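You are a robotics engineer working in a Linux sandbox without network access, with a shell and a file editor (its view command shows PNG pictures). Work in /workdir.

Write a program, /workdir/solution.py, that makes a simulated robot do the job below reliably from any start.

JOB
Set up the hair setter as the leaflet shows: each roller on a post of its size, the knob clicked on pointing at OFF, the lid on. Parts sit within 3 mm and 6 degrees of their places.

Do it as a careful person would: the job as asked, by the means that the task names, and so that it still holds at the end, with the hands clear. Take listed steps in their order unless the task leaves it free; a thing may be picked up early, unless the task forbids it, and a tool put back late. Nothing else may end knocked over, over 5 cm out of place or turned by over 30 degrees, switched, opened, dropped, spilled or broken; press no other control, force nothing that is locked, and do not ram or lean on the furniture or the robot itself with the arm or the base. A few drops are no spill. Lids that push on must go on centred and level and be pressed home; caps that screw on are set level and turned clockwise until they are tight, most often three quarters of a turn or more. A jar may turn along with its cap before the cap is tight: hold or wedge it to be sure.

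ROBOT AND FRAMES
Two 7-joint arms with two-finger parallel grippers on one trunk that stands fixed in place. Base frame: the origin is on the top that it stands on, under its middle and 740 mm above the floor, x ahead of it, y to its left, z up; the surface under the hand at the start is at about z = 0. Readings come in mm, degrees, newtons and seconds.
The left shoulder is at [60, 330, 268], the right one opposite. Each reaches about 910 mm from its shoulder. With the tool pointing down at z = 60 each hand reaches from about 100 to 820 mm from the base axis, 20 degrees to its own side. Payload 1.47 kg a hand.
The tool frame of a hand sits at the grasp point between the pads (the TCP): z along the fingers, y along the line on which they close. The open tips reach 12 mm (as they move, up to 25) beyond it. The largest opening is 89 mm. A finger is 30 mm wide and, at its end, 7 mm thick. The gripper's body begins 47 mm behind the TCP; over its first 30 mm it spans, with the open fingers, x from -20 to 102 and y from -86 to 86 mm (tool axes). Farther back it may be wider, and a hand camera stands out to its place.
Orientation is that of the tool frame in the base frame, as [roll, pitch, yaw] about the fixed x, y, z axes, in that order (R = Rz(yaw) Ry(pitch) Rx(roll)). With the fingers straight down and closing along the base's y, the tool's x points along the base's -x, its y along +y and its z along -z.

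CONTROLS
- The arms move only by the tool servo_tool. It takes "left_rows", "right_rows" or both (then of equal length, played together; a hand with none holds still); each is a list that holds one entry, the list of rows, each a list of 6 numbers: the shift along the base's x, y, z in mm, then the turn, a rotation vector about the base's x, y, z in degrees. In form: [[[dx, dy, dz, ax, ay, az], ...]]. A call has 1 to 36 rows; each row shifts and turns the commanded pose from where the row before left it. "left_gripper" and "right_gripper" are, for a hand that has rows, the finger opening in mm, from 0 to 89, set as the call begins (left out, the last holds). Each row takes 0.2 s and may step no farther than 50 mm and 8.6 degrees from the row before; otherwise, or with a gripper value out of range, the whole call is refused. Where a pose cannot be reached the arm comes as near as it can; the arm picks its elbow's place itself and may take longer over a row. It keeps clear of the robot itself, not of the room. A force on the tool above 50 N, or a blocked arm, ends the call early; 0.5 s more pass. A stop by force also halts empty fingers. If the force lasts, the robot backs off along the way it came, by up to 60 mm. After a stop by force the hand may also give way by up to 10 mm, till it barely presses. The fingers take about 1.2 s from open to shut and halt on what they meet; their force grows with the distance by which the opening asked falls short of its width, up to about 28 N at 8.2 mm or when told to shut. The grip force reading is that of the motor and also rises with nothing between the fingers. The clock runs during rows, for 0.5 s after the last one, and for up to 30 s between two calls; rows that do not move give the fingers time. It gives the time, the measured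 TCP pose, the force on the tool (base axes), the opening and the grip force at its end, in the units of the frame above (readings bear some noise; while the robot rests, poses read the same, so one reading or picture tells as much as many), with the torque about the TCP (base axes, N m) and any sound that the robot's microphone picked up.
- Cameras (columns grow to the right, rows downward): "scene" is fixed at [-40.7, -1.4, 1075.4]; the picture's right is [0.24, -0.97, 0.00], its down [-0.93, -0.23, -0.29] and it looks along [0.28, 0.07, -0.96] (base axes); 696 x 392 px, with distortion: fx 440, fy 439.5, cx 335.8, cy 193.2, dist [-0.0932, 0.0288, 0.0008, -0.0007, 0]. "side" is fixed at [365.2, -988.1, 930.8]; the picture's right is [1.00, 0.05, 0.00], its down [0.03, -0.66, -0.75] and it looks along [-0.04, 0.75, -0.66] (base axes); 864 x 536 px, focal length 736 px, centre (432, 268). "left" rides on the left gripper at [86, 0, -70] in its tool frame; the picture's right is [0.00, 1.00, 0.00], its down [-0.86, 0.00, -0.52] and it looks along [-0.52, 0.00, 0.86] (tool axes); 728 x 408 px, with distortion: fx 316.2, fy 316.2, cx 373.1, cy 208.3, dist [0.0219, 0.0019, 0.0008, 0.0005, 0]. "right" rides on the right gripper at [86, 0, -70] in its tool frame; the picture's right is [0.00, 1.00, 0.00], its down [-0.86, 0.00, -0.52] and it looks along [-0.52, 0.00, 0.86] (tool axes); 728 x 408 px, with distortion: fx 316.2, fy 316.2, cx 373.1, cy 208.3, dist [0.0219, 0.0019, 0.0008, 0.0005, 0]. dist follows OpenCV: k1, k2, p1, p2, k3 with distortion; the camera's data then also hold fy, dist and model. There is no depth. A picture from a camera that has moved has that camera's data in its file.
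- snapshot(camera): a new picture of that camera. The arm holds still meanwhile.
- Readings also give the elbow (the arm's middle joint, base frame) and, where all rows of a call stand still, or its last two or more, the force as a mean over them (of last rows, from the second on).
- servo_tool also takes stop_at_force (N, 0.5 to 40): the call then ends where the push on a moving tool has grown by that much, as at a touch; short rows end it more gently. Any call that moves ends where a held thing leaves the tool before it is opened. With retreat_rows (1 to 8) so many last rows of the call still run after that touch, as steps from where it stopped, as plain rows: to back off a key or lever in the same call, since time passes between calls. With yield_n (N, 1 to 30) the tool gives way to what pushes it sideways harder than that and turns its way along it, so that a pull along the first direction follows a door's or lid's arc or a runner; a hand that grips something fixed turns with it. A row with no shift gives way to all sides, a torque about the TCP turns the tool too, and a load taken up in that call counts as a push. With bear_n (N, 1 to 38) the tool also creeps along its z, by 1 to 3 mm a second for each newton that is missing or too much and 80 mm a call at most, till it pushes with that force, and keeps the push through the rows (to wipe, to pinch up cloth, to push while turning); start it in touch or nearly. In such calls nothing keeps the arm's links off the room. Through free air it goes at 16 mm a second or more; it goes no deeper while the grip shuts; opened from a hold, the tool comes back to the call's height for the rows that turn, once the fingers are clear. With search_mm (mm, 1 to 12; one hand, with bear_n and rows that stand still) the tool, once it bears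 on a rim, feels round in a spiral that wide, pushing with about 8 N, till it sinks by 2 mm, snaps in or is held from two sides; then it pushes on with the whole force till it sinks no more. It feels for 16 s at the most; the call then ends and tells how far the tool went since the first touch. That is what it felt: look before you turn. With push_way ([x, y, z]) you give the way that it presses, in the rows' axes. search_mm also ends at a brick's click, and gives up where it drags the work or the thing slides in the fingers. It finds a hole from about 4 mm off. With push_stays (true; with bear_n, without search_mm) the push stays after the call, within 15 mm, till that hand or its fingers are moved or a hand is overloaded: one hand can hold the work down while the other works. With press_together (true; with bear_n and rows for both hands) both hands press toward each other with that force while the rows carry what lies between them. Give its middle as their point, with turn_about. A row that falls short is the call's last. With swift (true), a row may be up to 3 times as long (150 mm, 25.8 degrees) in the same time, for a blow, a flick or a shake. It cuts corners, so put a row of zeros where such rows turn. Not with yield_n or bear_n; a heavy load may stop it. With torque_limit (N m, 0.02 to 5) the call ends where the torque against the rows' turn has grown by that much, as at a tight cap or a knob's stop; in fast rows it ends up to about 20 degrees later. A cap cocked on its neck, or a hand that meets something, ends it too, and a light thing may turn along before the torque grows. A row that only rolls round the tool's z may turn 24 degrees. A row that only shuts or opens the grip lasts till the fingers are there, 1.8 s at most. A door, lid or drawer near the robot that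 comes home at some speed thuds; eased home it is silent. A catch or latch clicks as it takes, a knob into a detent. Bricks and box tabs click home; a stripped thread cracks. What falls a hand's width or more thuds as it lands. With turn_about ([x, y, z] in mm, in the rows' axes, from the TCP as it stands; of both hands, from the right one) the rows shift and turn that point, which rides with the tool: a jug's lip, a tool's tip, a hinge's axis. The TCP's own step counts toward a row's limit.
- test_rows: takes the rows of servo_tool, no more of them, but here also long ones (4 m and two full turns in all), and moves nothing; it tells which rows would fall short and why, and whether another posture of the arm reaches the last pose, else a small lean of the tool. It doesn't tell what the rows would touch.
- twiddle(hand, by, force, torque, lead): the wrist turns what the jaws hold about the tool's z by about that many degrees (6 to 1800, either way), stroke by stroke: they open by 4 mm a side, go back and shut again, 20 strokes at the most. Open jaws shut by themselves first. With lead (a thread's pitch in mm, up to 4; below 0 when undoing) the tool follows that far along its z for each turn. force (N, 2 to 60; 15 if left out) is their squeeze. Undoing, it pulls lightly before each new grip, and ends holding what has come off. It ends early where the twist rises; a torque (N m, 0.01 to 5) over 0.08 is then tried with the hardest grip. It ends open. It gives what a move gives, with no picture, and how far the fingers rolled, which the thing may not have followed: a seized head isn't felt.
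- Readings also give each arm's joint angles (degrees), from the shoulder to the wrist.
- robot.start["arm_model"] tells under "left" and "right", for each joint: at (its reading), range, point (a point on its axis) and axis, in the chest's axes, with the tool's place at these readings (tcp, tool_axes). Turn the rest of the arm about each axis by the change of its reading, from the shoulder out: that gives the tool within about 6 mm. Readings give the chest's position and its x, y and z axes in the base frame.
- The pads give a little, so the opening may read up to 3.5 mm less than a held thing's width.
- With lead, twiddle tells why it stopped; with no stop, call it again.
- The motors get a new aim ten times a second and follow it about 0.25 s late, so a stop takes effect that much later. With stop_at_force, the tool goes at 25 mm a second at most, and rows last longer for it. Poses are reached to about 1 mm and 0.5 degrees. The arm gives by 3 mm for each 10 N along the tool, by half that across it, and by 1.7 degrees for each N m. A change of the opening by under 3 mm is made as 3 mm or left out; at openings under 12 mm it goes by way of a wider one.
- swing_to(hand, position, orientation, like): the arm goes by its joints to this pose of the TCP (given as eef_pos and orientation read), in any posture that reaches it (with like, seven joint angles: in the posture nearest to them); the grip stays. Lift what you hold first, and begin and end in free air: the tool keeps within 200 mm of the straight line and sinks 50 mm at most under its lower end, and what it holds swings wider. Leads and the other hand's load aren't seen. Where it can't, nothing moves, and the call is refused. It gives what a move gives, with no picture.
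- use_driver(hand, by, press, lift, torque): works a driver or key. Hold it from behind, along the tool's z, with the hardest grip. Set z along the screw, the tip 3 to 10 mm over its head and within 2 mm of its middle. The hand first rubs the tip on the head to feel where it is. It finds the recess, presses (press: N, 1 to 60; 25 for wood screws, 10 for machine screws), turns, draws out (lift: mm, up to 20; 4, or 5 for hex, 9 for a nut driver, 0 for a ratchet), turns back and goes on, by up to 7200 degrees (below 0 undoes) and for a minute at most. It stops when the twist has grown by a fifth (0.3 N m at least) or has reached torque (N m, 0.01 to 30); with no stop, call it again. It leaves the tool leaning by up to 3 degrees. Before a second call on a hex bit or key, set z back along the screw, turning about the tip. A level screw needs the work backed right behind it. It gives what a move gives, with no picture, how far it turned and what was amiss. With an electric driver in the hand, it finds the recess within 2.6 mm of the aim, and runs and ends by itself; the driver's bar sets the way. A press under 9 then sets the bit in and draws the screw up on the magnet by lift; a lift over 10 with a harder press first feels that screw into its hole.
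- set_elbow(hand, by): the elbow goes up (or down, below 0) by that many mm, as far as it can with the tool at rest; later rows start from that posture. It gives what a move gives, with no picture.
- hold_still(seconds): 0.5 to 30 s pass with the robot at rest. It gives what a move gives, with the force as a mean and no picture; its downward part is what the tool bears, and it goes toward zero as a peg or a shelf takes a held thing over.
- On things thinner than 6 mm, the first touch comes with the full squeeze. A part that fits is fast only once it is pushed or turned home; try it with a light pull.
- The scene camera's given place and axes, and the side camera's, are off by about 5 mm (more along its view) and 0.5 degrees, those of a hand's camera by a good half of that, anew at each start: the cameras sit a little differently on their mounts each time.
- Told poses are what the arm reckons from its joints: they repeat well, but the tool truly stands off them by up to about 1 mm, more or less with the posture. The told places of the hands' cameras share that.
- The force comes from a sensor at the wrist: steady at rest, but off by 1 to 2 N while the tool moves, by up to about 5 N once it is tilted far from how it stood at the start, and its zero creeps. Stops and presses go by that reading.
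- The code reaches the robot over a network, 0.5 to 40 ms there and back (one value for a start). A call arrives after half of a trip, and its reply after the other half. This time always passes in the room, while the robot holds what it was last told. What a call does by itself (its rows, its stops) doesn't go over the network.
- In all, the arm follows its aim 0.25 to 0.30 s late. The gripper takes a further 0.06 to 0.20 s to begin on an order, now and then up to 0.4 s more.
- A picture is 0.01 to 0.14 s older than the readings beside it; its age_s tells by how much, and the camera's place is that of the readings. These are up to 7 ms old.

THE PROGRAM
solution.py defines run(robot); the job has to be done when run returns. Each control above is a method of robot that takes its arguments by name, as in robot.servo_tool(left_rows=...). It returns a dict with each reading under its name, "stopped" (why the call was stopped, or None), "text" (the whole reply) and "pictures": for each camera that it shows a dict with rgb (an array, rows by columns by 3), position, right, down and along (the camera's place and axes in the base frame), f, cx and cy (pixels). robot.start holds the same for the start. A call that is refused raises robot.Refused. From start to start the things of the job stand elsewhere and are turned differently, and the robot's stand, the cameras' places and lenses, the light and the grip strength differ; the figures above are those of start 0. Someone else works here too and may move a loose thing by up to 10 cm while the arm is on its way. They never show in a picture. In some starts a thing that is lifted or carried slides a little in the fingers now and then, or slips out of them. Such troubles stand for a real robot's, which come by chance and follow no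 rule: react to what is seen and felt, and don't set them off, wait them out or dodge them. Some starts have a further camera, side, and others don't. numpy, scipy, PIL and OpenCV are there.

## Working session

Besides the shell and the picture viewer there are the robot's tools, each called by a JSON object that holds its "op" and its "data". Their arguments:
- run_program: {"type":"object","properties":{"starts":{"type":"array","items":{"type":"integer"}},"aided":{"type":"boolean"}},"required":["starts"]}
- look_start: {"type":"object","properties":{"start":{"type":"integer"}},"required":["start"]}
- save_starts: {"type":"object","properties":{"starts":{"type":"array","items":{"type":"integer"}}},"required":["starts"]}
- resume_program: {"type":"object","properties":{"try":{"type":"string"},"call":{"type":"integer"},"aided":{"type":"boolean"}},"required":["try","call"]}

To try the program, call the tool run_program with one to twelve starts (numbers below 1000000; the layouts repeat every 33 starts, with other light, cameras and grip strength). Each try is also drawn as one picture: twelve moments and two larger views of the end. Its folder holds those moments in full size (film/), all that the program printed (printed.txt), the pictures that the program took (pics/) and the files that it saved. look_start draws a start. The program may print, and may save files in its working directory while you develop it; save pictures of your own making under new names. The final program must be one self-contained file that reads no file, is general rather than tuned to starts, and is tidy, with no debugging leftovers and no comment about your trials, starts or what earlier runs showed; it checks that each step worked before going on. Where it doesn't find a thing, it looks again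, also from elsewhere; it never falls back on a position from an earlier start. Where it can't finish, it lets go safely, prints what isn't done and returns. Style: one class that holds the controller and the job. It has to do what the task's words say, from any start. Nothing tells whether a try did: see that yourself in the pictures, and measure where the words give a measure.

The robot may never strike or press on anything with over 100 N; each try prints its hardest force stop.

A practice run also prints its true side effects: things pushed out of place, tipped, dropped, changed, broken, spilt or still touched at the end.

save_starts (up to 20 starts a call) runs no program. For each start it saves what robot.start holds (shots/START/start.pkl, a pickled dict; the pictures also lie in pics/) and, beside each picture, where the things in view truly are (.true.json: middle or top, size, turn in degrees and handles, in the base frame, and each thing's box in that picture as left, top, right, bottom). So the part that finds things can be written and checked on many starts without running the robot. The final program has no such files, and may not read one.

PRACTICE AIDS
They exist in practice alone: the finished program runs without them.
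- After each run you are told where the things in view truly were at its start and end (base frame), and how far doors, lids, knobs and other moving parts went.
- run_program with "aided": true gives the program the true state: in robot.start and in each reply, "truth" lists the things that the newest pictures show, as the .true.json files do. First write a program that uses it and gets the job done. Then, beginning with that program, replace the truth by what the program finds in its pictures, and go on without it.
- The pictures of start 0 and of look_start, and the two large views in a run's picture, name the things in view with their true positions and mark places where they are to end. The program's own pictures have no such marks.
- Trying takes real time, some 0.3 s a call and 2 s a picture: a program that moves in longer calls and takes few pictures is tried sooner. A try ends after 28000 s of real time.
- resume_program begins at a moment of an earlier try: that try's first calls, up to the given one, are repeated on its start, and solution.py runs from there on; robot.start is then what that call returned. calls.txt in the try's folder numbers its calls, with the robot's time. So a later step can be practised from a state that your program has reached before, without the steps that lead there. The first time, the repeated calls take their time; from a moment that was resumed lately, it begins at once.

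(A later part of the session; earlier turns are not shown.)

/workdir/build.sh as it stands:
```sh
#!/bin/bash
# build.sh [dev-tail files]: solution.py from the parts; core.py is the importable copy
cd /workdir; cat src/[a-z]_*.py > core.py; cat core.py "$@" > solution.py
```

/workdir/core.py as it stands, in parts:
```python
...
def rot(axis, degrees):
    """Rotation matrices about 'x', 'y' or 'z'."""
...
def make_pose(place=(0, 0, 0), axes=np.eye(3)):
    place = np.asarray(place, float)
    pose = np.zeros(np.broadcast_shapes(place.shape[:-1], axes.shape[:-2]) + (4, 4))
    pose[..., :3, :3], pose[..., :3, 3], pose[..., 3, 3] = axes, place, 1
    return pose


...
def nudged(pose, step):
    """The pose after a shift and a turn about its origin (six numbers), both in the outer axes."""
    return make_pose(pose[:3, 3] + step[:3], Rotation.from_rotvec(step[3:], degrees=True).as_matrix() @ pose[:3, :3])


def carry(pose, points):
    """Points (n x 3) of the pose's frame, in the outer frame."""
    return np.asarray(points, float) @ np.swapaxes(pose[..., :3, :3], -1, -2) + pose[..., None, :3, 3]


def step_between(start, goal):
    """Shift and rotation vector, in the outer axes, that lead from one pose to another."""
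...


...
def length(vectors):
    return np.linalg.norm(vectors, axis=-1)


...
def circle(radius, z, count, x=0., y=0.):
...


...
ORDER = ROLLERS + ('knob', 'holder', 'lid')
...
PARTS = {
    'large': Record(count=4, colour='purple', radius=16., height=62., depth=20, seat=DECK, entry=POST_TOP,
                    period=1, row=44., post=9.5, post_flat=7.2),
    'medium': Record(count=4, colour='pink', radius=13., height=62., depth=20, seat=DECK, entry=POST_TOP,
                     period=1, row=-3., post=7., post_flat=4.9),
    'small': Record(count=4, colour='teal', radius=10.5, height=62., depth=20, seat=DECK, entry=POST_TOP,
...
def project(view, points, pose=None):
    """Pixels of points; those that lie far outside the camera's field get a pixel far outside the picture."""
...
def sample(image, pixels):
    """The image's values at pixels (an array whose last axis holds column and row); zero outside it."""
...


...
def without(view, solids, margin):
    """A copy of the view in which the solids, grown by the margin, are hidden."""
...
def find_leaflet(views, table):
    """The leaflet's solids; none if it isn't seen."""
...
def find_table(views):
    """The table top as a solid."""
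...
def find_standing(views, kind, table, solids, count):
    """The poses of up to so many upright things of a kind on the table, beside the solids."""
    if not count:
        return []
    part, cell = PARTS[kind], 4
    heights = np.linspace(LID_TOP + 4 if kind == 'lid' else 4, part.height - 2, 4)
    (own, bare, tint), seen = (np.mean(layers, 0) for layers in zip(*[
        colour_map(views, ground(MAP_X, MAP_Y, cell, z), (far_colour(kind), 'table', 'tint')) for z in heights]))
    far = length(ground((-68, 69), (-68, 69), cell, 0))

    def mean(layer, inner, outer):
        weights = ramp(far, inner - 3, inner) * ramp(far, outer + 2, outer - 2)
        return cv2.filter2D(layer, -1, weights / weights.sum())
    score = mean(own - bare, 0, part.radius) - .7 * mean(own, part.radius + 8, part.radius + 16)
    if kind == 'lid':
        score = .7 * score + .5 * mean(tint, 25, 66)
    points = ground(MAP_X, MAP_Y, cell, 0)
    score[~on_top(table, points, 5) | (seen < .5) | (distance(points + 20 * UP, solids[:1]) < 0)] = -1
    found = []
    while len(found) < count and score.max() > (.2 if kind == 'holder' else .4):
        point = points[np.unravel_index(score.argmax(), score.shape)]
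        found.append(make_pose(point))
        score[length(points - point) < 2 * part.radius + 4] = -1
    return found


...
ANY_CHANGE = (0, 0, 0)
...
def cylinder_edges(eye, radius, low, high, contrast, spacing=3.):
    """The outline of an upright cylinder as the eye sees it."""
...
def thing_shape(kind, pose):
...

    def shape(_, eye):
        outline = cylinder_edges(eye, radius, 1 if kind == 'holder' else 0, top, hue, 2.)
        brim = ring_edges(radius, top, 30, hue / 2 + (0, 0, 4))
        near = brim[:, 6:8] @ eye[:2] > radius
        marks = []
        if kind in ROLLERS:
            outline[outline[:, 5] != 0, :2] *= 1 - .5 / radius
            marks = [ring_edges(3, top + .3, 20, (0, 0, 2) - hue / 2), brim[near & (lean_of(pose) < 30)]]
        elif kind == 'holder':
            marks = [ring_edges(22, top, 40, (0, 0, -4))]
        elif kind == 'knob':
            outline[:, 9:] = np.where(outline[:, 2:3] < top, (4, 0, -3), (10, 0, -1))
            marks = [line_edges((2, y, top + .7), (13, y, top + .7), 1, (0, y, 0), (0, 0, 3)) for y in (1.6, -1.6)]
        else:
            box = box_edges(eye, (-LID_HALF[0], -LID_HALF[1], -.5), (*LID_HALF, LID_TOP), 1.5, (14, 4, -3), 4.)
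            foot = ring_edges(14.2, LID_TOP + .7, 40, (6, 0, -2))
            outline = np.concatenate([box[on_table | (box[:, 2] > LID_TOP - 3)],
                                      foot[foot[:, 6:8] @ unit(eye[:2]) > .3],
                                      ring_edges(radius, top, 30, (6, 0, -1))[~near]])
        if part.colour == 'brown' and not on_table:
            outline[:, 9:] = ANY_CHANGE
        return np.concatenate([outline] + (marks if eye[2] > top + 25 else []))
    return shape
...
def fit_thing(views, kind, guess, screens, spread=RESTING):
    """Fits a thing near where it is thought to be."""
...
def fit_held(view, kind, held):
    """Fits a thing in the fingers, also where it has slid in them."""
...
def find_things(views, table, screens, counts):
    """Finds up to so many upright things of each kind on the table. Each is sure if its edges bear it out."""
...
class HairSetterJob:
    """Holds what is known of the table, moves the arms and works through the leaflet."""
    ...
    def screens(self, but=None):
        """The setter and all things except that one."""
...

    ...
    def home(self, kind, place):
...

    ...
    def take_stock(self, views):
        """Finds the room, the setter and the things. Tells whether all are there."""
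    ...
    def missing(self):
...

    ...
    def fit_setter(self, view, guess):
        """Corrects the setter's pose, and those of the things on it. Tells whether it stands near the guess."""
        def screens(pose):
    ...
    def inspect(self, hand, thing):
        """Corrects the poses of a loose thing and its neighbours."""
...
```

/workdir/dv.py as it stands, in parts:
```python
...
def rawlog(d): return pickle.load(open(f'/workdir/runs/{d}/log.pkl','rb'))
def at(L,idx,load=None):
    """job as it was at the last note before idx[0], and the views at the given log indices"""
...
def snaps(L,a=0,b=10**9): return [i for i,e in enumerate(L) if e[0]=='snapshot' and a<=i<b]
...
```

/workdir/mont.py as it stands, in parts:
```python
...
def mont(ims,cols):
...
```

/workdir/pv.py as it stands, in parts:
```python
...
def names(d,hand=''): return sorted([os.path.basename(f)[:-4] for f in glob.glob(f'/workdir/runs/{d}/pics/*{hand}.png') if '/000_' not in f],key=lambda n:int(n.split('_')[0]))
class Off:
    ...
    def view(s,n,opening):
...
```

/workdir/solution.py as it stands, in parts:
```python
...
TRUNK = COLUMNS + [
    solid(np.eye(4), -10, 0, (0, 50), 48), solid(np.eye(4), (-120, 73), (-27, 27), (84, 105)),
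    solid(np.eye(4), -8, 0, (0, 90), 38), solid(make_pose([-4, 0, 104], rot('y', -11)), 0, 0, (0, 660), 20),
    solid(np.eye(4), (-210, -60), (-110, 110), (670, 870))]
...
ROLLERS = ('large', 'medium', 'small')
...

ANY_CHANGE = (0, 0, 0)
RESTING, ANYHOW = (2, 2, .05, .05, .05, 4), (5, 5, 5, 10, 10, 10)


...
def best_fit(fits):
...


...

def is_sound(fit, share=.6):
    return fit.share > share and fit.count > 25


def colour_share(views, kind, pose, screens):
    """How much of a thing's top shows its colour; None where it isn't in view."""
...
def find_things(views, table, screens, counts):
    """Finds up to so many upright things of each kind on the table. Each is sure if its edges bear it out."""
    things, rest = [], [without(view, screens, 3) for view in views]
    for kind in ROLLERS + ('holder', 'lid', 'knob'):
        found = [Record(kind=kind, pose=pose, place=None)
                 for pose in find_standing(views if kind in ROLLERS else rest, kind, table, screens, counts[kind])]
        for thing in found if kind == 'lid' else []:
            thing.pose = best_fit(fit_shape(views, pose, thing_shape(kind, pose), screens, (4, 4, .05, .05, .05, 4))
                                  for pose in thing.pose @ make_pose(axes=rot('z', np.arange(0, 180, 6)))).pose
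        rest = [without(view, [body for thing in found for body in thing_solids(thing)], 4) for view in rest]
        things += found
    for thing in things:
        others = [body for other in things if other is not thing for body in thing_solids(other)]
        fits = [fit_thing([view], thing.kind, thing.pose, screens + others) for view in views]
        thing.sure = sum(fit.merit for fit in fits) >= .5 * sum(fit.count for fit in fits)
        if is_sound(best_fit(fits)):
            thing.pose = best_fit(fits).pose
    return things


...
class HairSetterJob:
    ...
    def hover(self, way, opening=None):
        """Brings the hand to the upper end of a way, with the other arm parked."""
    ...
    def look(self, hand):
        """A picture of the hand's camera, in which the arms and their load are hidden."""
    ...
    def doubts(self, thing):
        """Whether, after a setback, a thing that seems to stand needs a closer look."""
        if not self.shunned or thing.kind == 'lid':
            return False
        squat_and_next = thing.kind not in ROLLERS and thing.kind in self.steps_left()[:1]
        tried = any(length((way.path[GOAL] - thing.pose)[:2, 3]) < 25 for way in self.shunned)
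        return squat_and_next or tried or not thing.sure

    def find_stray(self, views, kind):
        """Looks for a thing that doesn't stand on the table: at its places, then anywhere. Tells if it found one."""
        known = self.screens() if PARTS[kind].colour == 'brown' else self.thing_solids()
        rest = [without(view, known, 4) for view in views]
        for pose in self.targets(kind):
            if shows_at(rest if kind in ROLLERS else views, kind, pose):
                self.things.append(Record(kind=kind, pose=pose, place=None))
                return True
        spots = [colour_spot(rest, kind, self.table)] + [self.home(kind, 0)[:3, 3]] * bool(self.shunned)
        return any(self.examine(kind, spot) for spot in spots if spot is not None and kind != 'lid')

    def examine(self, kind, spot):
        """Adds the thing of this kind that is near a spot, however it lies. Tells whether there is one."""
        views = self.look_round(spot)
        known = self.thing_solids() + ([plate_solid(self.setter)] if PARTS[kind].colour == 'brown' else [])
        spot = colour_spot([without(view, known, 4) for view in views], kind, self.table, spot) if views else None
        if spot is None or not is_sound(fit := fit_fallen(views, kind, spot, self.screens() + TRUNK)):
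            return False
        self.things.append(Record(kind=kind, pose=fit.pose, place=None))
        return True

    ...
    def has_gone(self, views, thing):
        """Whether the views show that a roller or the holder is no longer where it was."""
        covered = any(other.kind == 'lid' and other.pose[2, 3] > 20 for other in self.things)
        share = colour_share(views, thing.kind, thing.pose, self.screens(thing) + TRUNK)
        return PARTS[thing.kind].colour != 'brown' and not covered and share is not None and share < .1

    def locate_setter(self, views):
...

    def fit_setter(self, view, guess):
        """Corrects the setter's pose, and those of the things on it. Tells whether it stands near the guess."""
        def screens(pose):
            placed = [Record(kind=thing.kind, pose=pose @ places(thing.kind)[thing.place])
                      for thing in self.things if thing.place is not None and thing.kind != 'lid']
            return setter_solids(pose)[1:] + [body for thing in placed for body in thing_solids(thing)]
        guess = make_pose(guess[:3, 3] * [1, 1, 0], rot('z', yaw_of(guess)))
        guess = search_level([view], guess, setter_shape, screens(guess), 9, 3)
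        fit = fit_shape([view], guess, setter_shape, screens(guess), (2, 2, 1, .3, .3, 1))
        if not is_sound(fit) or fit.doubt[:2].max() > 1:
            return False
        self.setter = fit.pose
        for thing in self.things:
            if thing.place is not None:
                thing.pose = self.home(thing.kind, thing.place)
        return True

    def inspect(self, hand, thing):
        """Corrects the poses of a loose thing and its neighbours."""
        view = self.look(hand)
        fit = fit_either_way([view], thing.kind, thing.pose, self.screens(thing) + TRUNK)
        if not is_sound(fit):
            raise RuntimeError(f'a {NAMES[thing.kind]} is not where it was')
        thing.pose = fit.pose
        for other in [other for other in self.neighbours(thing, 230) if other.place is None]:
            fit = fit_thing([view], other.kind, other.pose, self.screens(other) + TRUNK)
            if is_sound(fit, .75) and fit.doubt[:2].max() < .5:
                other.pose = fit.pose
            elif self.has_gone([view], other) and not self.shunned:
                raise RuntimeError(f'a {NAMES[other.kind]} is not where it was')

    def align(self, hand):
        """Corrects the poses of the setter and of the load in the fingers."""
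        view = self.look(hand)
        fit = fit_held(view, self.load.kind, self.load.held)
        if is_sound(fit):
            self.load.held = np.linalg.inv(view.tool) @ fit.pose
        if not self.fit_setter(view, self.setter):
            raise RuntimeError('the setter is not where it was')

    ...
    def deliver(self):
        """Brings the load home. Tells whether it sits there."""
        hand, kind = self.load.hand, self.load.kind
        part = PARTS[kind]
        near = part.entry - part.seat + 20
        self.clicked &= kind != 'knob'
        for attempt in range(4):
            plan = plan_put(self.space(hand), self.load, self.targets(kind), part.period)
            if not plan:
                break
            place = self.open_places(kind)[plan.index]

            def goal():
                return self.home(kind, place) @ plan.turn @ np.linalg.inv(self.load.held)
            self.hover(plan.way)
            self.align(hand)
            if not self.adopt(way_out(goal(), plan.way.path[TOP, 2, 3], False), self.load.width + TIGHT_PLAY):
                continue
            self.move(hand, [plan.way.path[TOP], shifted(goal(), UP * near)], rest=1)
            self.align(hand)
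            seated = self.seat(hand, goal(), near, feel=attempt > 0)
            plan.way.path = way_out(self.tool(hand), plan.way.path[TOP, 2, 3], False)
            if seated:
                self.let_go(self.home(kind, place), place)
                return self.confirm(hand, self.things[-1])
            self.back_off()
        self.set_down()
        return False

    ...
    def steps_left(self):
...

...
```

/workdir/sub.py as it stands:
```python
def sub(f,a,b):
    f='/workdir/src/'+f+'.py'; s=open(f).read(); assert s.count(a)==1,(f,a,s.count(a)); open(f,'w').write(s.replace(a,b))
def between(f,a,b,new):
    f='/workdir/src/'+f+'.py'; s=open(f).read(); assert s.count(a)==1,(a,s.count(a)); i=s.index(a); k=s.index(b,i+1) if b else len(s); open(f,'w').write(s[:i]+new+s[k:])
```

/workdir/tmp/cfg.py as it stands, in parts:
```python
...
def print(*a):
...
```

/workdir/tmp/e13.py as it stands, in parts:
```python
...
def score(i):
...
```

View /workdir/tmp/m.png

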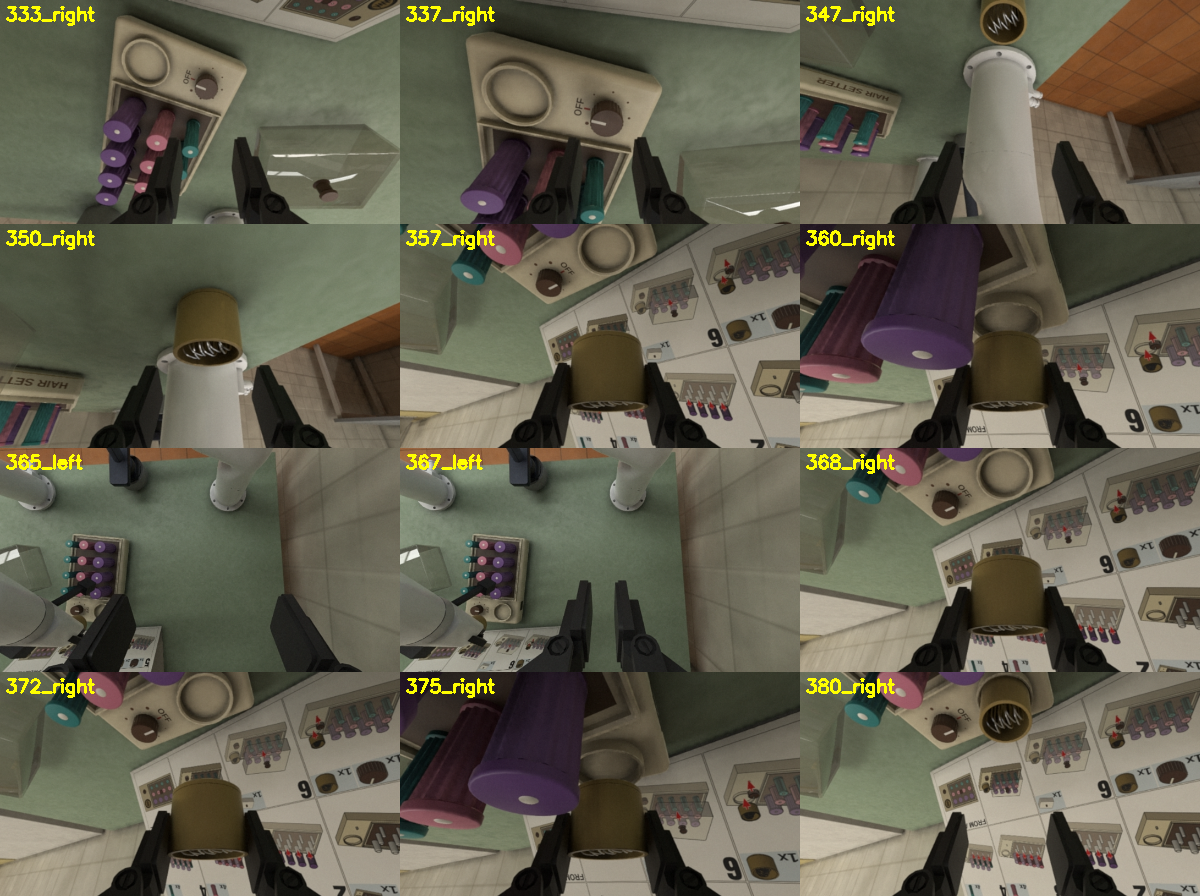

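```bash
cd /workdir && cat > tmp/g4.py <<'EOF'
import sys; sys.path.insert(0,'/workdir')
from pv import *
last=[]
old=core.is_sound
def spy(fit,*a): last.append(fit); return old(fit,*a)
core.is_sound=spy
o=Off('023_start226')
j=HairSetterJob.__new__(HairSetterJob)
T=make_pose([355,-111,0],rot('z',-6))@make_pose([-36,0,0]); j.setter=T
j.things=[Record(kind=k,pose=j.home(k,p),place=p) for k in ORDER[:4] for p in range(PARTS[k].count)]
for n in ('357_right','360_right','368_right','372_right','375_right'):
    v=o.view(n,49); print(n,j.fit_setter(v,j.setter),step_between(T,last[-1].pose),last[-1].share,last[-1].count,last[-1].doubt)
# null distribution
rng=np.random.default_rng(0); null=[]; lidnull=[]
for d in ['020_start154','020_start143','019_start160','019_start155','020_start161','019_start153']:
    L=rawlog(d); idx=snaps(L)[-8:]
    jj,vs=at(L,idx,'follow'); T=jj.setter.copy(); things=jj.things
    for v in vs:
        for k in range(6):
            a=rng.uniform(0,6.28); r=rng.uniform(20,100)
            g=nudged(T,np.array([r*np.cos(a),r*np.sin(a),0,0,0,rng.normal(0,5)]))
            jj.fit_setter(v,g); f=last[-1]; jj.setter=T
            if length(step_between(T,f.pose)[:2])>3 and f.count>25: null.append(f.share)
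print(np.sort(null)[::-1][:20],len(null))
EOF
OMP_NUM_THREADS=1 python3 tmp/g4.py
```

```text
357_right True [ 0.76 -0.92  0.6   0.01 -0.03  0.6 ] 0.9575757575757575 158 [0.21 0.35 0.47 0.17 0.15 0.15]
360_right False [ 1.27 -1.61  0.37 -0.16  0.03  0.72] 0.5514018691588785 59 [0.4  0.45 0.47 0.18 0.21 0.17]
368_right True [ 0.49 -1.12  0.56  0.05 -0.06  0.65] 0.9444444444444444 153 [0.22 0.36 0.49 0.17 0.16 0.15]
372_right True [ 0.67 -1.27  0.35  0.01 -0.06  0.64] 0.967948717948718 151 [0.23 0.36 0.5  0.17 0.16 0.15]
375_right True [ 1.15 -0.98  0.49 -0.15 -0.06  0.59] 0.648936170212766 61 [0.44 0.45 0.51 0.18 0.22 0.17]
[0.77 0.75 0.74 0.69 0.58 0.55 0.55 0.55 0.54 0.53 0.53 0.53 0.52 0.52 0.51 0.5  0.49 0.49 0.48 0.46] 231
```

```bash
cd /workdir && rm -rf tmp/src_v3 && cp -r src tmp/src_v3 && cp core.py tmp/core_v3.py && python3 - <<'EOF'
from sub import *
sub('d_fit','''    def shape(_, eye):
        outline = cylinder_edges(''','''    def shape(view, eye):
        outline = cylinder_edges(''')
sub('d_fit','''            outline[:, 9:] = ANY_CHANGE
''','''            beside = project(view, carry(pose, outline[:, :3] + 8 * outline[:, 6:9]))
            outline[sample(view.colours['table'], beside) < .5, 9:] = ANY_CHANGE
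''')
EOF
./build.sh; cat > tmp/g5.py <<'EOF'
import sys; sys.path.insert(0,'/workdir'); sys.path.insert(0,'/workdir/tmp')
from pv import *
import core_v3 as old
o=Off('023_start201')
j=HairSetterJob.__new__(HairSetterJob)
j.setter=make_pose([288,63,0],rot('z',-87))@make_pose([-36,0,0])
j.things=[Record(kind=k,pose=j.home(k,p),place=p) for k in ORDER for p in range(PARTS[k].count)]
def test(j,v,tag,vnull=None):
    j.fit_setter(v,j.setter); t=j.things[-1]; s=tag
    for m in (old,core):
        fit=m.fit_thing([v],'lid',t.pose,j.screens(t)[1:],(2,2,3,1,1,4)); s+=f' | {fit.share:.2f} {step_between(t.pose,fit.pose).round(1)}'
    if vnull:
        fit=core.fit_thing([vnull],'lid',t.pose,j.screens(t)[1:],(2,2,3,1,1,4)); s+=f' | null {fit.share:.2f} {fit.count}'
    print(s)
for n,op in (('380_left',34),('384_left',42)): test(j,o.view(n,op),n)
for d in sorted(glob.glob('/workdir/runs/0[12][0-9]_start*/log.pkl')):
    n=d.split('/')[-2]
    if n[:3] not in('019','020'): continue
    L=rawlog(n); S=snaps(L); jj,vs=at(L,[S[-18],S[-1]],'follow')
    jj.things=[Record(kind=k,pose=jj.home(k,p),place=p) for k in ORDER for p in range(PARTS[k].count)]
    test(jj,vs[1],n[4:],vs[0])
EOF
OMP_NUM_THREADS=1 python3 tmp/g5.py
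```

```text
380_left | 0.56 [ 1.1 -0.4  0.2  0.  -0.4  0.2] | 0.96 [ 1.2 -0.4  0.  -0.1 -0.4  0.2]
384_left | 0.54 [ 0.8 -0.4  0.1 -0.  -0.3  0.1] | 0.93 [ 0.9 -0.5  0.  -0.1 -0.3  0.1]
start103 | 0.87 [-0.   0.9 -0.3  0.3 -0.2  0.3] | 0.98 [ 0.   0.6 -0.   0.1 -0.3  0.4] | null 0.45 20
start149 | 0.78 [ 0.4  0.1 -0.4 -0.1 -0.1 -0. ] | 0.90 [ 0.1  0.3  0.   0.1  0.2 -0. ] | null 0.24 23
start150 | 0.90 [ 0.7  0.8 -0.1  0.  -0.2 -0.1] | 0.98 [ 0.8  0.8  0.1  0.  -0.2 -0.1] | null 0.44 48
start151 | 0.71 [ 1.1 -0.6  0.9 -0.6  0.3  0.1] | 0.90 [ 0.7 -0.8  0.7 -0.6  0.6  0.1] | null 0.38 45
start153 | 0.81 [ 0.6 -0.  -0.5 -0.2 -0.  -0. ] | 0.94 [ 0.2  0.5 -0.2  0.3  0.3  0.3] | null 0.00 0
start155 | 0.96 [ 0.4  0.3 -0.6  0.  -0.2 -0.4] | 0.95 [ 0.5  0.3 -0.7  0.1 -0.2 -0.4] | null 0.27 31
start156 | 0.82 [ 0.9  0.3 -0.4  0.  -0.1  0. ] | 0.99 [ 0.9  0.2 -0.4 -0.  -0.1  0. ] | null 0.13 15
start157 | 0.88 [ 0.6 -0.3 -0.7 -0.4  0.2  0.1] | 0.94 [ 0.6 -0.1 -0.4 -0.4  0.2  0. ] | null 0.69 31
start158 | 0.89 [ 1.3  0.7 -0.2  0.2 -0.5  0.2] | 0.96 [ 0.7  0.2  0.  -0.1 -0.1 -0. ] | null 0.31 37
start159 | 0.92 [-0.3  0.6 -0.3 -0.   0.4 -0. ] | 0.99 [-0.4  0.5 -0.2 -0.   0.4 -0.1] | null 0.38 39
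start160 | 0.93 [ 1.4  1.  -0.2  0.1 -0.6  0.1] | 0.92 [ 1.2  1.1 -0.4  0.2 -0.5  0. ] | null 0.34 16
start162 | 0.89 [ 1.3 -0.2  0.2  0.2 -0.1  0.3] | 0.90 [ 0.6 -0.3  0.1  0.1 -0.  -0.1] | null 0.45 49
start133 | 0.96 [-0.1  0.6 -0.7 -0.2  0.3  0.1] | 0.94 [-0.   0.6 -0.5 -0.1  0.2  0. ] | null 0.28 26
start136 | 0.91 [ 1.   0.9 -0.7  0.3 -0.2  0.2] | 0.99 [ 1.2  0.7 -0.7  0.1 -0.3  0.2] | null 0.79 38
start138 | 0.80 [ 0.6 -0.2  0.   0.   0.1 -0.2] | 0.92 [ 0.6 -0.2  0.3 -0.   0.2 -0.1] | null 0.23 30
start141 | 0.97 [ 0.6 -0.7 -0.2 -0.1  0.1 -0. ] | 0.97 [ 0.5 -0.7 -0.3 -0.2  0.1  0. ] | null 0.35 41
start143 | 0.79 [ 0.2  0.4 -0.4 -0.2 -0.2  0.2] | 0.95 [ 0.2  0.6 -0.4 -0.  -0.2  0.1] | null 0.24 31
start144 | 0.84 [1.1 0.9 1.  0.2 0.1 0. ] | 0.98 [-0.3  0.2 -0.5 -0.2  0.3 -0.2] | null 0.33 38
start148 | 0.83 [ 0.6  0.4 -0.4 -0.1  0.  -0.3] | 0.95 [ 0.5  0.6 -0.2 -0.   0.1 -0. ] | null 0.00 0
start152 | 0.98 [ 0.1  0.7 -0.1 -0.1  0.  -0.1] | 0.99 [ 0.1  0.7 -0.2 -0.1  0.  -0.1] | null 0.00 0
start154 | 0.83 [ 1.1  0.1 -0.7 -0.2 -0.3  0.1] | 0.92 [ 0.8  0.3 -0.5 -0.1 -0.   0.1] | null 0.80 33
start161 | 0.78 [ 0.5 -1.5 -0.1 -0.4 -0.3 -0.5] | 0.98 [ 0.2 -1.   0.1 -0.1  0.  -0.2] | null 0.17 22
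start163 | 0.92 [-0.6  1.  -0.3  0.1  0.2 -0. ] | 0.99 [-0.6  1.  -0.3  0.1  0.2  0. ] | null 0.58 81
start164 | 0.87 [ 0.9  0.7  0.2 -0.2 -0.2  0. ] | 0.92 [ 0.8  0.8  0.3 -0.1 -0.2  0. ] | null 0.53 69
```

```bash
cd /workdir && cat > tmp/g6.py <<'EOF'
import sys; sys.path.insert(0,'/workdir'); sys.path.insert(0,'/workdir/tmp')
from pv import *
import core_v3 as old, collections
R=collections.defaultdict(list)
for d in sorted(glob.glob('/workdir/runs/0[12][0-9]_start*/log.pkl')):
    n=d.split('/')[-2]
    if n[:3] not in('019','020'): continue
    L=rawlog(n); cur=0; items=[]
    for i,e in enumerate(L):
        if e[0]=='snapshot': s=i
        if e[0]=='note' and e[1]['tag']=='step': cur=sum(t.place is not None for t in e[1]['job']['things'])
        if e[0]=='note' and e[1]['tag']=='fit':
            a=e[1]
            if a['where']=='align' and cur in(12,14): items.append((s,'held','knob' if cur==12 else 'lid',a['pose']))
            if a['where']=='confirm' and a['kind']=='knob': items.append((s,'confirm','knob',a['pose']))
    jj,vs=at(L,[x[0] for x in items],'follow')
    jj.things=[Record(kind=k,pose=jj.home(k,p),place=p) for k in ORDER[:4] for p in range(PARTS[k].count)]
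    for (s,w,kind,pose),v in zip(items,vs):
        if w=='held': f=[m.fit_held(v,kind,np.linalg.inv(v.tool)@pose) for m in(old,core)]
        else:
            jj.fit_setter(v,jj.setter); t=jj.things[-1]
            f=[m.fit_thing([v],kind,t.pose,jj.screens(t)[1:],(2,2,3,1,1,4)) for m in(old,core)]
        R[w,kind].append([f[0].share,f[1].share,*np.abs(step_between(f[0].pose,f[1].pose))])
for k,v in R.items():
    v=np.array(v); print(k,len(v),'min share',v[:,:2].min(0),'median',np.median(v[:,:2],0),'max diff',v[:,2:].max(0),'mean',v[:,2:].mean(0))
EOF
OMP_NUM_THREADS=1 python3 tmp/g6.py
```

```text
('held', 'knob') 53 min share [0.78 0.77] median [1.   0.98] max diff [0.03 0.03 0.08 0.03 0.02 0.16] mean [0.01 0.01 0.02 0.   0.   0.03]
('confirm', 'knob') 48 min share [0.86 0.86] median [0.96 0.96] max diff [0.08 0.02 0.12 0.08 0.04 0.15] mean [0.   0.   0.01 0.   0.   0.01]
('held', 'lid') 48 min share [0.87 0.86] median [0.95 0.95] max diff [0.1  0.09 0.15 0.13 0.11 0.09] mean [0.03 0.02 0.03 0.02 0.03 0.03]
```

```bash
cd /workdir && python3 - <<'EOF'
from sub import *
sub('f_job','''        if not self.shunned or thing.kind == 'lid':
            return False
        squat_and_next = thing.kind not in ROLLERS and thing.kind in self.steps_left()[:1]
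''','''        if not self.shunned:
            return False
        squat_and_next = thing.kind not in ROLLERS and thing.kind in self.steps_left()[:1]
''')
sub('f_job','''if spot is not None and kind != 'lid')''','''if spot is not None)''')
sub('f_job','''        """Adds the thing of this kind that is near a spot, however it lies. Tells whether there is one."""
''','''        """Adds the round thing of this kind that is near a spot, however it lies. Tells whether there is one."""
        if kind == 'lid':
            return False
''')
sub('f_job','''        covered = any(other.kind == 'lid' and other.pose[2, 3] > 20 for other in self.things)
        share = colour_share(views, thing.kind, thing.pose, self.screens(thing) + TRUNK)
        return PARTS[thing.kind].colour != 'brown' and not covered and share is not None and share < .1
''','''        bare = thing.place is None or any(other.kind == 'lid' and other.pose[2, 3] < 20 for other in self.things)
        share = colour_share(views, thing.kind, thing.pose, self.screens(thing) + TRUNK)
        return PARTS[thing.kind].colour != 'brown' and bare and share is not None and share < .1
''')
sub('f_job','def fit_setter(self, view, guess):','def fit_setter(self, view, guess, share=CLEAR):')
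sub('f_job','if not is_sound(fit) or fit.doubt[:2].max() > 1:','if not is_sound(fit, share) or fit.doubt[:2].max() > 1:')
sub('f_job','def align(self, hand):','def align(self, hand, share):')
sub('f_job','''@ fit.pose
        if not self.fit_setter(view, self.setter):''','''@ fit.pose
        if not self.fit_setter(view, self.setter, share):''')
sub('f_job','''        view = self.look(hand)
        if not self.fit_setter(view, self.setter):''','''        view = self.look(hand)
        if not self.fit_setter(view, self.setter, VEILED):''')
sub('f_job','''            self.hover(plan.way)
            self.align(hand)
''','''            self.hover(plan.way)
            self.align(hand, CLEAR)
''')
sub('f_job','''            self.align(hand)
''','''            self.align(hand, VEILED)
''')
sub('d_fit','def is_sound(fit, share=.6):','def is_sound(fit, share=CLEAR):')
sub('d_fit','''ANY_CHANGE = (0, 0, 0)
''','''ANY_CHANGE = (0, 0, 0)
CLEAR, VEILED = .6, .45   # shares of edge points that have to fit: in a clear view, and in shadow or through the lid
''')
EOF
./build.sh; grep -n "def doubts" -A8 solution.py; grep -n "unsure" solution.py
```

```text
1434:    def doubts(self, thing):
1435-        """Whether, after a setback, a thing that seems to stand needs a closer look."""
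1436-        if not self.shunned:
1437-            return False
1438-        squat_and_next = thing.kind not in ROLLERS and thing.kind in self.steps_left()[:1]
1439-        tried = any(length((way.path[GOAL] - thing.pose)[:2, 3]) < 25 for way in self.shunned)
1440-        return squat_and_next or tried or not thing.sure
1441-
1442-    def find_stray(self, views, kind):
1423:        unsure = [thing for thing in found if self.doubts(thing)]
1425:        unsure = [thing for thing in unsure if not self.examine(thing.kind, thing.pose[:3, 3])]
1429:        for thing in unsure:
```

```bash
cd /workdir && python3 - <<'EOF'
from sub import *
sub('f_job','''        if not self.shunned:
            return False
        squat''','''        if not self.shunned or thing.kind == 'lid' and thing.sure:
            return False
        squat''')
EOF
./build.sh; cat > tmp/g7.py <<'EOF'
import sys; sys.path.insert(0,'/workdir')
from pv import *
o=Off('023_start201')
ns=names('023_start201')[:4]
first=[without(o.view(n,op),TRUNK[:-1],4) for n,op in zip(ns,(88.8,16,88.8,16))]
for group in (['387_left','389_left','393_right','395_right'],['403_left','405_left','409_right','411_right']):
    j=HairSetterJob.__new__(HairSetterJob)
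    j.table=find_table(first); j.load=None; j.clicked=True
    j.setter=make_pose([288,63,0],rot('z',-87))@make_pose([-36,0,0])
    j.things=[Record(kind=k,pose=j.home(k,p),place=p) for k in ORDER for p in range(PARTS[k].count)]
    j.things[-1].place=None
    j.shunned=[Record(path=[j.things[-1].pose])]
    vs=[without(o.view(n,op),TRUNK[:-1],4) for n,op in zip(group,(88.8,16,88.8,16))]
    j.things.pop(); print([(t.kind,t.pose[:3,3],t.sure) for t in find_things(vs,j.table,j.screens(),j.missing())])
    print([round(fit_thing([v],'lid',j.home('lid',0),[]).share,2) for v in vs],colour_share(vs,'lid',j.home('lid',0),[]))
    print(bool(j.take_stock(vs)),j.missing(),j.things[-1].kind,j.things[-1].pose[:3,3],j.things[-1].place)
EOF
OMP_NUM_THREADS=1 python3 tmp/g7.py
```

```text
[('lid', array([ 194.19, -602.54,   -0.  ]), np.False_)]
[np.float64(0.86), np.float64(0.82), np.float64(0.86), np.float64(0.82)] 0.9036254
True {'large': 0, 'medium': 0, 'small': 0, 'knob': 0, 'holder': 0, 'lid': 0} lid [287.08  92.65  43.64] None
[('lid', array([ 187.11, -603.15,   -0.  ]), np.False_)]
[np.float64(0.87), np.float64(0.87), np.float64(0.81), np.float64(0.82)] 0.8879791
True {'large': 0, 'medium': 0, 'small': 0, 'knob': 0, 'holder': 0, 'lid': 0} lid [287.08  92.57  43.69] None
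```

```bash
cd /workdir && cat > tmp/g8.py <<'EOF'
import sys; sys.path.insert(0,'/workdir')
from pv import *
import inspect
src=inspect.getsource(core.find_standing).replace("    found = []\n","    found = []; s0=score.copy(); top=[]\n    for _ in range(count+1):\n        p=points[np.unravel_index(s0.argmax(), s0.shape)]; top.append(round(float(s0.max()),2)); s0[length(points-p)<(2*part.radius+4 if kind!='lid' else 110)]=-1\n    OUT.append(f'{kind} {top[-2]}/{top[-1]}')\n")
core.OUT=[]; exec(src,vars(core))
ds=sorted(os.path.basename(d) for d in glob.glob('/workdir/runs/0[12][0-9]_start*') if os.path.basename(d)[:3] in sys.argv[2:])
for d in ds[int(sys.argv[1])::2]:
    o=Off(d); ns=names(d)[:4]
    vs=[without(o.view(n,op),TRUNK[:-1],4) for n,op in zip(ns,(88.8,16,88.8,16))]
    j=HairSetterJob.__new__(HairSetterJob); j.load=None;j.setter=None;j.things=[];j.shunned=[]
    core.OUT.clear(); ok=j.take_stock(vs); print(d,bool(ok),' '.join(core.OUT),[t.kind for t in j.things if not t.sure])
EOF
for k in 0 1; do OMP_NUM_THREADS=1 python3 tmp/g8.py $k 019 020 023 > tmp/g8_$k.txt 2>&1 & done; wait; sort tmp/g8_?.txt
```

```text
019_start103 True large 0.75/0.05 medium 0.79/0.0 small 0.6/0.0 holder 0.42/-0.1 lid 1.16/0.53 knob 0.7/-0.01 []
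019_start149 True large 0.78/0.0 medium 0.76/0.0 small 0.71/0.0 holder 0.46/0.07 lid 1.1/0.54 knob 0.8/0.54 []
019_start150 True large 0.76/-0.0 medium 0.81/0.0 small 0.71/-0.0 holder 0.44/-0.09 lid 1.16/0.54 knob 0.78/-0.02 []
019_start151 True large 0.75/-0.0 medium 0.76/-0.0 small 0.62/0.0 holder 0.46/-0.0 lid 1.13/0.55 knob 0.82/0.45 []
019_start153 True large 0.74/-0.0 medium 0.76/0.04 small 0.69/0.0 holder 0.39/-0.07 lid 1.11/0.6 knob 0.8/0.09 []
019_start155 True large 0.72/0.0 medium 0.83/0.0 small 0.67/0.0 holder 0.39/-0.06 lid 1.12/0.56 knob 0.81/0.04 []
019_start156 True large 0.76/-0.0 medium 0.79/0.0 small 0.7/-0.0 holder 0.51/-0.0 lid 1.16/0.5 knob 0.82/-0.02 []
019_start157 True large 0.76/0.0 medium 0.82/0.0 small 0.62/0.0 holder 0.58/-0.0 lid 1.05/0.53 knob 0.77/0.64 []
019_start158 True large 0.79/-0.0 medium 0.83/0.0 small 0.6/0.0 holder 0.41/-0.01 lid 1.14/0.54 knob 0.76/0.59 []
019_start159 True large 0.76/-0.0 medium 0.82/0.0 small 0.66/0.0 holder 0.49/-0.06 lid 1.07/0.5 knob 0.8/-0.01 []
019_start160 True large 0.69/-0.0 medium 0.71/0.0 small 0.55/0.0 holder 0.38/-0.0 lid 1.05/0.54 knob 0.86/0.37 []
019_start162 True large 0.68/-0.0 medium 0.79/0.0 small 0.65/0.14 holder 0.48/-0.0 lid 1.14/0.51 knob 0.85/0.05 []
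020_start133 True large 0.77/-0.0 medium 0.8/-0.0 small 0.71/0.02 holder 0.45/-0.05 lid 1.14/0.59 knob 0.79/0.23 []
020_start136 True large 0.76/0.05 medium 0.81/0.0 small 0.66/0.0 holder 0.41/-0.08 lid 1.16/0.55 knob 0.83/0.03 []
020_start138 True large 0.77/-0.0 medium 0.76/0.0 small 0.64/0.01 holder 0.4/0.1 lid 1.16/0.58 knob 0.76/0.38 []
020_start141 True large 0.75/-0.0 medium 0.74/0.06 small 0.69/0.0 holder 0.46/-0.02 lid 1.12/0.56 knob 0.8/0.24 []
020_start143 True large 0.75/-0.0 medium 0.79/0.01 small 0.59/-0.0 holder 0.51/-0.03 lid 1.15/0.54 knob 0.85/0.12 []
020_start144 True large 0.71/-0.0 medium 0.78/0.11 small 0.68/0.0 holder 0.49/-0.01 lid 1.08/0.5 knob 0.82/0.21 []
020_start148 True large 0.77/0.06 medium 0.75/0.0 small 0.64/0.0 holder 0.55/-0.0 lid 1.13/0.56 knob 0.68/0.19 []
020_start152 True large 0.76/-0.0 medium 0.74/0.0 small 0.65/0.07 holder 0.51/-0.0 lid 1.11/0.55 knob 0.77/0.26 []
020_start154 True large 0.71/-0.0 medium 0.76/0.11 small 0.64/-0.0 holder 0.53/-0.0 lid 1.15/0.56 knob 0.75/0.24 []
020_start161 True large 0.76/0.0 medium 0.62/-0.0 small 0.63/0.15 holder 0.44/-0.0 lid 1.06/0.5 knob 0.77/0.26 []
020_start163 True large 0.78/-0.0 medium 0.78/0.0 small 0.67/0.06 holder 0.37/-0.04 lid 1.16/0.5 knob 0.84/-0.01 []
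020_start164 True large 0.78/-0.0 medium 0.79/0.0 small 0.69/0.0 holder 0.44/-0.09 lid 1.07/0.56 knob 0.78/0.06 []
023_start201 True large 0.77/-0.0 medium 0.81/0.0 small 0.57/0.0 holder 0.39/-0.01 lid 1.04/0.51 knob 0.56/0.34 []
023_start202 True large 0.74/0.05 medium 0.81/-0.0 small 0.67/0.0 holder 0.43/-0.12 lid 1.15/0.52 knob 0.75/-0.01 []
023_start204 True large 0.78/0.0 medium 0.77/0.0 small 0.7/0.0 holder 0.45/0.03 lid 1.15/0.52 knob 0.78/0.46 []
023_start207 True large 0.75/0.0 medium 0.75/0.02 small 0.73/0.02 holder 0.49/-0.0 lid 1.14/0.59 knob 0.79/0.29 []
023_start210 True large 0.73/-0.0 medium 0.78/0.1 small 0.68/0.0 holder 0.52/-0.03 lid 1.11/0.52 knob 0.77/0.19 []
023_start212 True large 0.75/-0.0 medium 0.77/0.0 small 0.64/0.0 holder 0.59/0.08 lid 1.05/0.59 knob 0.79/0.27 []
023_start214 True large 0.74/0.01 medium 0.75/0.0 small 0.61/0.0 holder 0.51/-0.0 lid 1.07/0.55 knob 0.71/0.23 []
023_start218 True large 0.78/-0.0 medium 0.78/0.0 small 0.71/0.05 holder 0.51/0.01 lid 1.11/0.55 knob 0.81/0.49 []
023_start220 True large 0.75/-0.0 medium 0.78/0.1 small 0.65/-0.0 holder 0.55/-0.01 lid 1.15/0.59 knob 0.8/-0.02 []
023_start226 True large 0.75/-0.0 medium 0.77/0.0 small 0.63/0.0 holder 0.32/0.09 lid 1.05/0.53 knob 0.87/0.21 []
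023_start230 True large 0.77/-0.0 medium 0.79/0.0 small 0.62/0.0 holder 0.46/-0.06 lid 1.1/0.53 knob 0.82/0.07 []
023_start232 True large 0.76/-0.0 medium 0.77/-0.0 small 0.67/0.05 holder 0.4/-0.0 lid 1.17/0.63 knob 0.79/0.22 []
```

```bash
cd /workdir && cat > tmp/g9.py <<'EOF'
import sys; sys.path.insert(0,'/workdir')
from pv import *
ds=['019_start149','019_start151','019_start157','019_start158','023_start204','023_start218','023_start201','020_start148']
ims=[]
for d in ds:
    o=Off(d); ns=names(d)[:4]
    vs=[without(o.view(n,op),TRUNK[:-1],4) for n,op in zip(ns,(88.8,16,88.8,16))]
    j=HairSetterJob.__new__(HairSetterJob); j.load=None;j.setter=None;j.things=[];j.shunned=[]
    j.take_stock(vs); j.things=[t for t in j.things if t.kind!='knob']
    lf=find_leaflet(vs,j.table); vs=[without(v,lf,0) for v in vs]
    rest=[without(v,j.screens(),4) for v in vs]
    for k,p in enumerate(find_standing(rest,'knob',j.table,j.screens(),4)):
        fits=[fit_thing([v],'knob',p,j.screens()) for v in vs]
        print(d,p[:2,3],[(int(f.merit),int(f.count)) for f in fits])
        if k<2:
            v=vs[3 if p[1,3]<0 else 1]; u=project(v,p[:3,3][None])[0].astype(int); im=cv2.copyMakeBorder(v.rgb[:,:,::-1].copy(),50,50,50,50,0)[u[1]:u[1]+100,u[0]:u[0]+100]
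            ims.append(cv2.circle(cv2.resize(im,None,fx=2,fy=2),(100,100),24,(0,255,255)))
cv2.imwrite('tmp/m.png',mont(ims,7))
EOF
OMP_NUM_THREADS=1 python3 tmp/g9.py
```

```text
019_start149 [ 212. -362.] [(85, 85), (85, 85), (85, 85), (85, 85)]
019_start149 [-72. 638.] [(-59, 13), (-51, 17), (0, 0), (0, 0)]
019_start149 [ -32. -462.] [(0, 0), (0, 0), (-24, 22), (7, 46)]
019_start151 [ 172. -538.] [(0, 0), (0, 0), (71, 78), (71, 78)]
019_start151 [596.  -2.] [(-12, 12), (-13, 21), (0, 0), (0, 0)]
019_start157 [ 180. -282.] [(85, 85), (85, 85), (75, 80), (75, 80)]
019_start157 [664. 642.] [(0, 0), (-44, 16), (0, 0), (0, 0)]
019_start157 [-44. 518.] [(-3, 41), (-11, 37), (0, 0), (0, 0)]
019_start157 [  48. -670.] [(0, 0), (0, 0), (-39, 23), (-15, 35)]
019_start158 [ 272. -246.] [(67, 76), (65, 75), (65, 75), (67, 76)]
019_start158 [668. 662.] [(0, 0), (-28, 18), (0, 0), (0, 0)]
019_start158 [-32. 530.] [(-49, 18), (-45, 20), (0, 0), (0, 0)]
019_start158 [-24. 630.] [(-25, 30), (-25, 30), (0, 0), (0, 0)]
023_start204 [ 192. -406.] [(77, 81), (77, 81), (85, 85), (85, 85)]
023_start204 [564. 126.] [(-22, 22), (0, 0), (0, 0), (0, 0)]
023_start204 [-76. 578.] [(-36, 17), (-27, 20), (0, 0), (0, 0)]
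023_start218 [ 180. -282.] [(73, 79), (73, 79), (85, 85), (85, 85)]
023_start218 [-68. 646.] [(-47, 19), (-51, 17), (0, 0), (0, 0)]
023_start218 [ -12. -450.] [(0, 0), (0, 0), (-23, 23), (-18, 27)]
023_start201 [ 348. -394.] [(81, 83), (83, 84), (77, 81), (75, 80)]
020_start148 [ 200. -346.] [(85, 85), (85, 85), (85, 85), (85, 85)]
```

View /workdir/tmp/m.png

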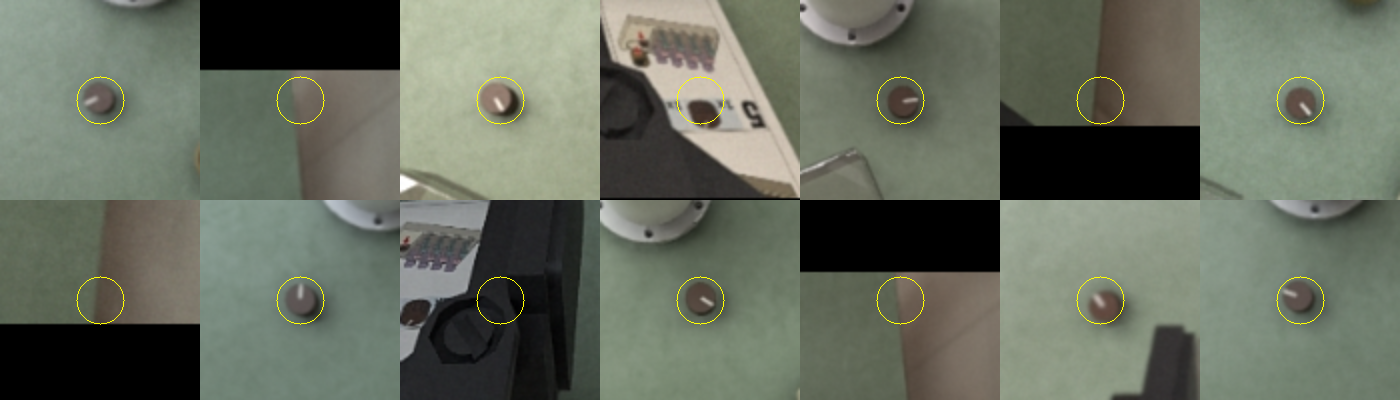

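```bash
cd /workdir && python3 - <<'EOF'
from sub import *
sub('d_fit','''        found = [Record(kind=kind, pose=pose, place=None)
                 for pose in find_standing(views if kind in ROLLERS else rest, kind, table, screens, counts[kind])]
''','''        candidates = counts[kind] * (5 if kind == 'knob' else 1)
        poses = find_standing(views if kind in ROLLERS else rest, kind, table, screens, candidates)
        if len(poses) > counts[kind]:
            poses.sort(key=lambda pose: -best_fit(fit_thing([view], kind, pose, screens) for view in views).merit)
        found = [Record(kind=kind, pose=pose, place=None) for pose in poses[:counts[kind]]]
''')
EOF
./build.sh; awk 'length>120' solution.py; cat > tmp/g10.py <<'EOF'
import sys; sys.path.insert(0,'/workdir'); sys.path.insert(0,'/workdir/tmp')
from pv import *
import core_v3 as old
ds=sorted(os.path.basename(d) for d in glob.glob('/workdir/runs/0[12][0-9]_start*') if os.path.basename(d)[:3] in sys.argv[2:])
for d in ds[int(sys.argv[1])::2]:
    o=Off(d); ns=names(d)[:4]
    vs=[without(o.view(n,op),TRUNK[:-1],4) for n,op in zip(ns,(88.8,16,88.8,16))]; r=[]
    for m in (old,core):
        j=m.HairSetterJob.__new__(m.HairSetterJob); j.load=None;j.setter=None;j.things=[];j.shunned=[]
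        ok=j.take_stock(vs); r.append(np.array([t.pose for t in j.things]))
    print(d[4:],bool(ok),np.abs(r[0]-r[1]).max().round(2),end='; ')
EOF
for k in 0 1; do OMP_NUM_THREADS=1 python3 tmp/g10.py $k 019 020 023 > tmp/g8_$k.txt 2>&1 & done; wait; cat tmp/g8_?.txt; OMP_NUM_THREADS=1 python3 fake.py 3 | cut -c1-200; python3 -m pyflakes solution.py 2>&1 | head
```

```text
start103 True 0.0; start150 True 0.0; start153 True 0.0; start156 True 0.0; start158 True 0.0; start160 True 0.0; start133 True 0.0; start138 True 0.0; start143 True 0.0; start148 True 0.0; start154 True 0.0; start163 True 0.0; start201 True 0.0; start204 True 0.0; start210 True 0.0; start214 True 0.0; start220 True 0.0; start230 True 0.0; start149 True 0.0; start151 True 0.0; start155 True 0.0; start157 True 0.0; start159 True 0.0; start162 True 0.0; start136 True 0.0; start141 True 0.0; start144 True 0.0; start152 True 0.0; start161 True 0.0; start164 True 0.0; start202 True 0.0; start207 True 0.0; start212 True 0.0; start218 True 0.0; start226 True 0.0; start232 True 0.0; 
python3.13: No module named pyflakesTraceback (most recent call last):
  File "/workdir/fake.py", line 35, in <module>
    r=Fake(n); j=Job(r); j.n=n; j.out=''; t0=time.time(); j.work()
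                                                          ~~~~~~^^
  File "/workdir/core.py", line 1738, in work
    if self.step():
       ~~~~~~~~~^^
  File "/workdir/core.py", line 1722, in step
    return self.deliver()
           ~~~~~~~~~~~~^^
  File "/workdir/core.py", line 1643, in deliver
    self.align(hand, CLEAR)
    ~~~~~~~~~~^^^^^^^^^^^^^
TypeError: Job.align() takes 2 positional arguments but 3 were given
```

```bash
cd /workdir && sed -i 's/def align(s,hand)/def align(s,hand,share)/; s/def align(s,h)/def align(s,h,share)/' fake.py && OMP_NUM_THREADS=1 python3 fake.py 3 | cut -c1-200; cmp core.py solution.py && md5sum solution.py
```

```text
bbc5a387ccb9d8746ba97ce8ea4b17c7  solution.pyTraceback (most recent call last):
  File "/workdir/fake.py", line 35, in <module>
    r=Fake(n); j=Job(r); j.n=n; j.out=''; t0=time.time(); j.work()
                                                          ~~~~~~^^
  File "/workdir/core.py", line 1738, in work
    if self.step():
       ~~~~~~~~~^^
  File "/workdir/core.py", line 1722, in step
    return self.deliver()
           ~~~~~~~~~~~~^^
  File "/workdir/core.py", line 1643, in deliver
    self.align(hand, CLEAR)
    ~~~~~~~~~~^^^^^^^^^^^^^
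TypeError: Job.align() takes 2 positional arguments but 3 were given
```

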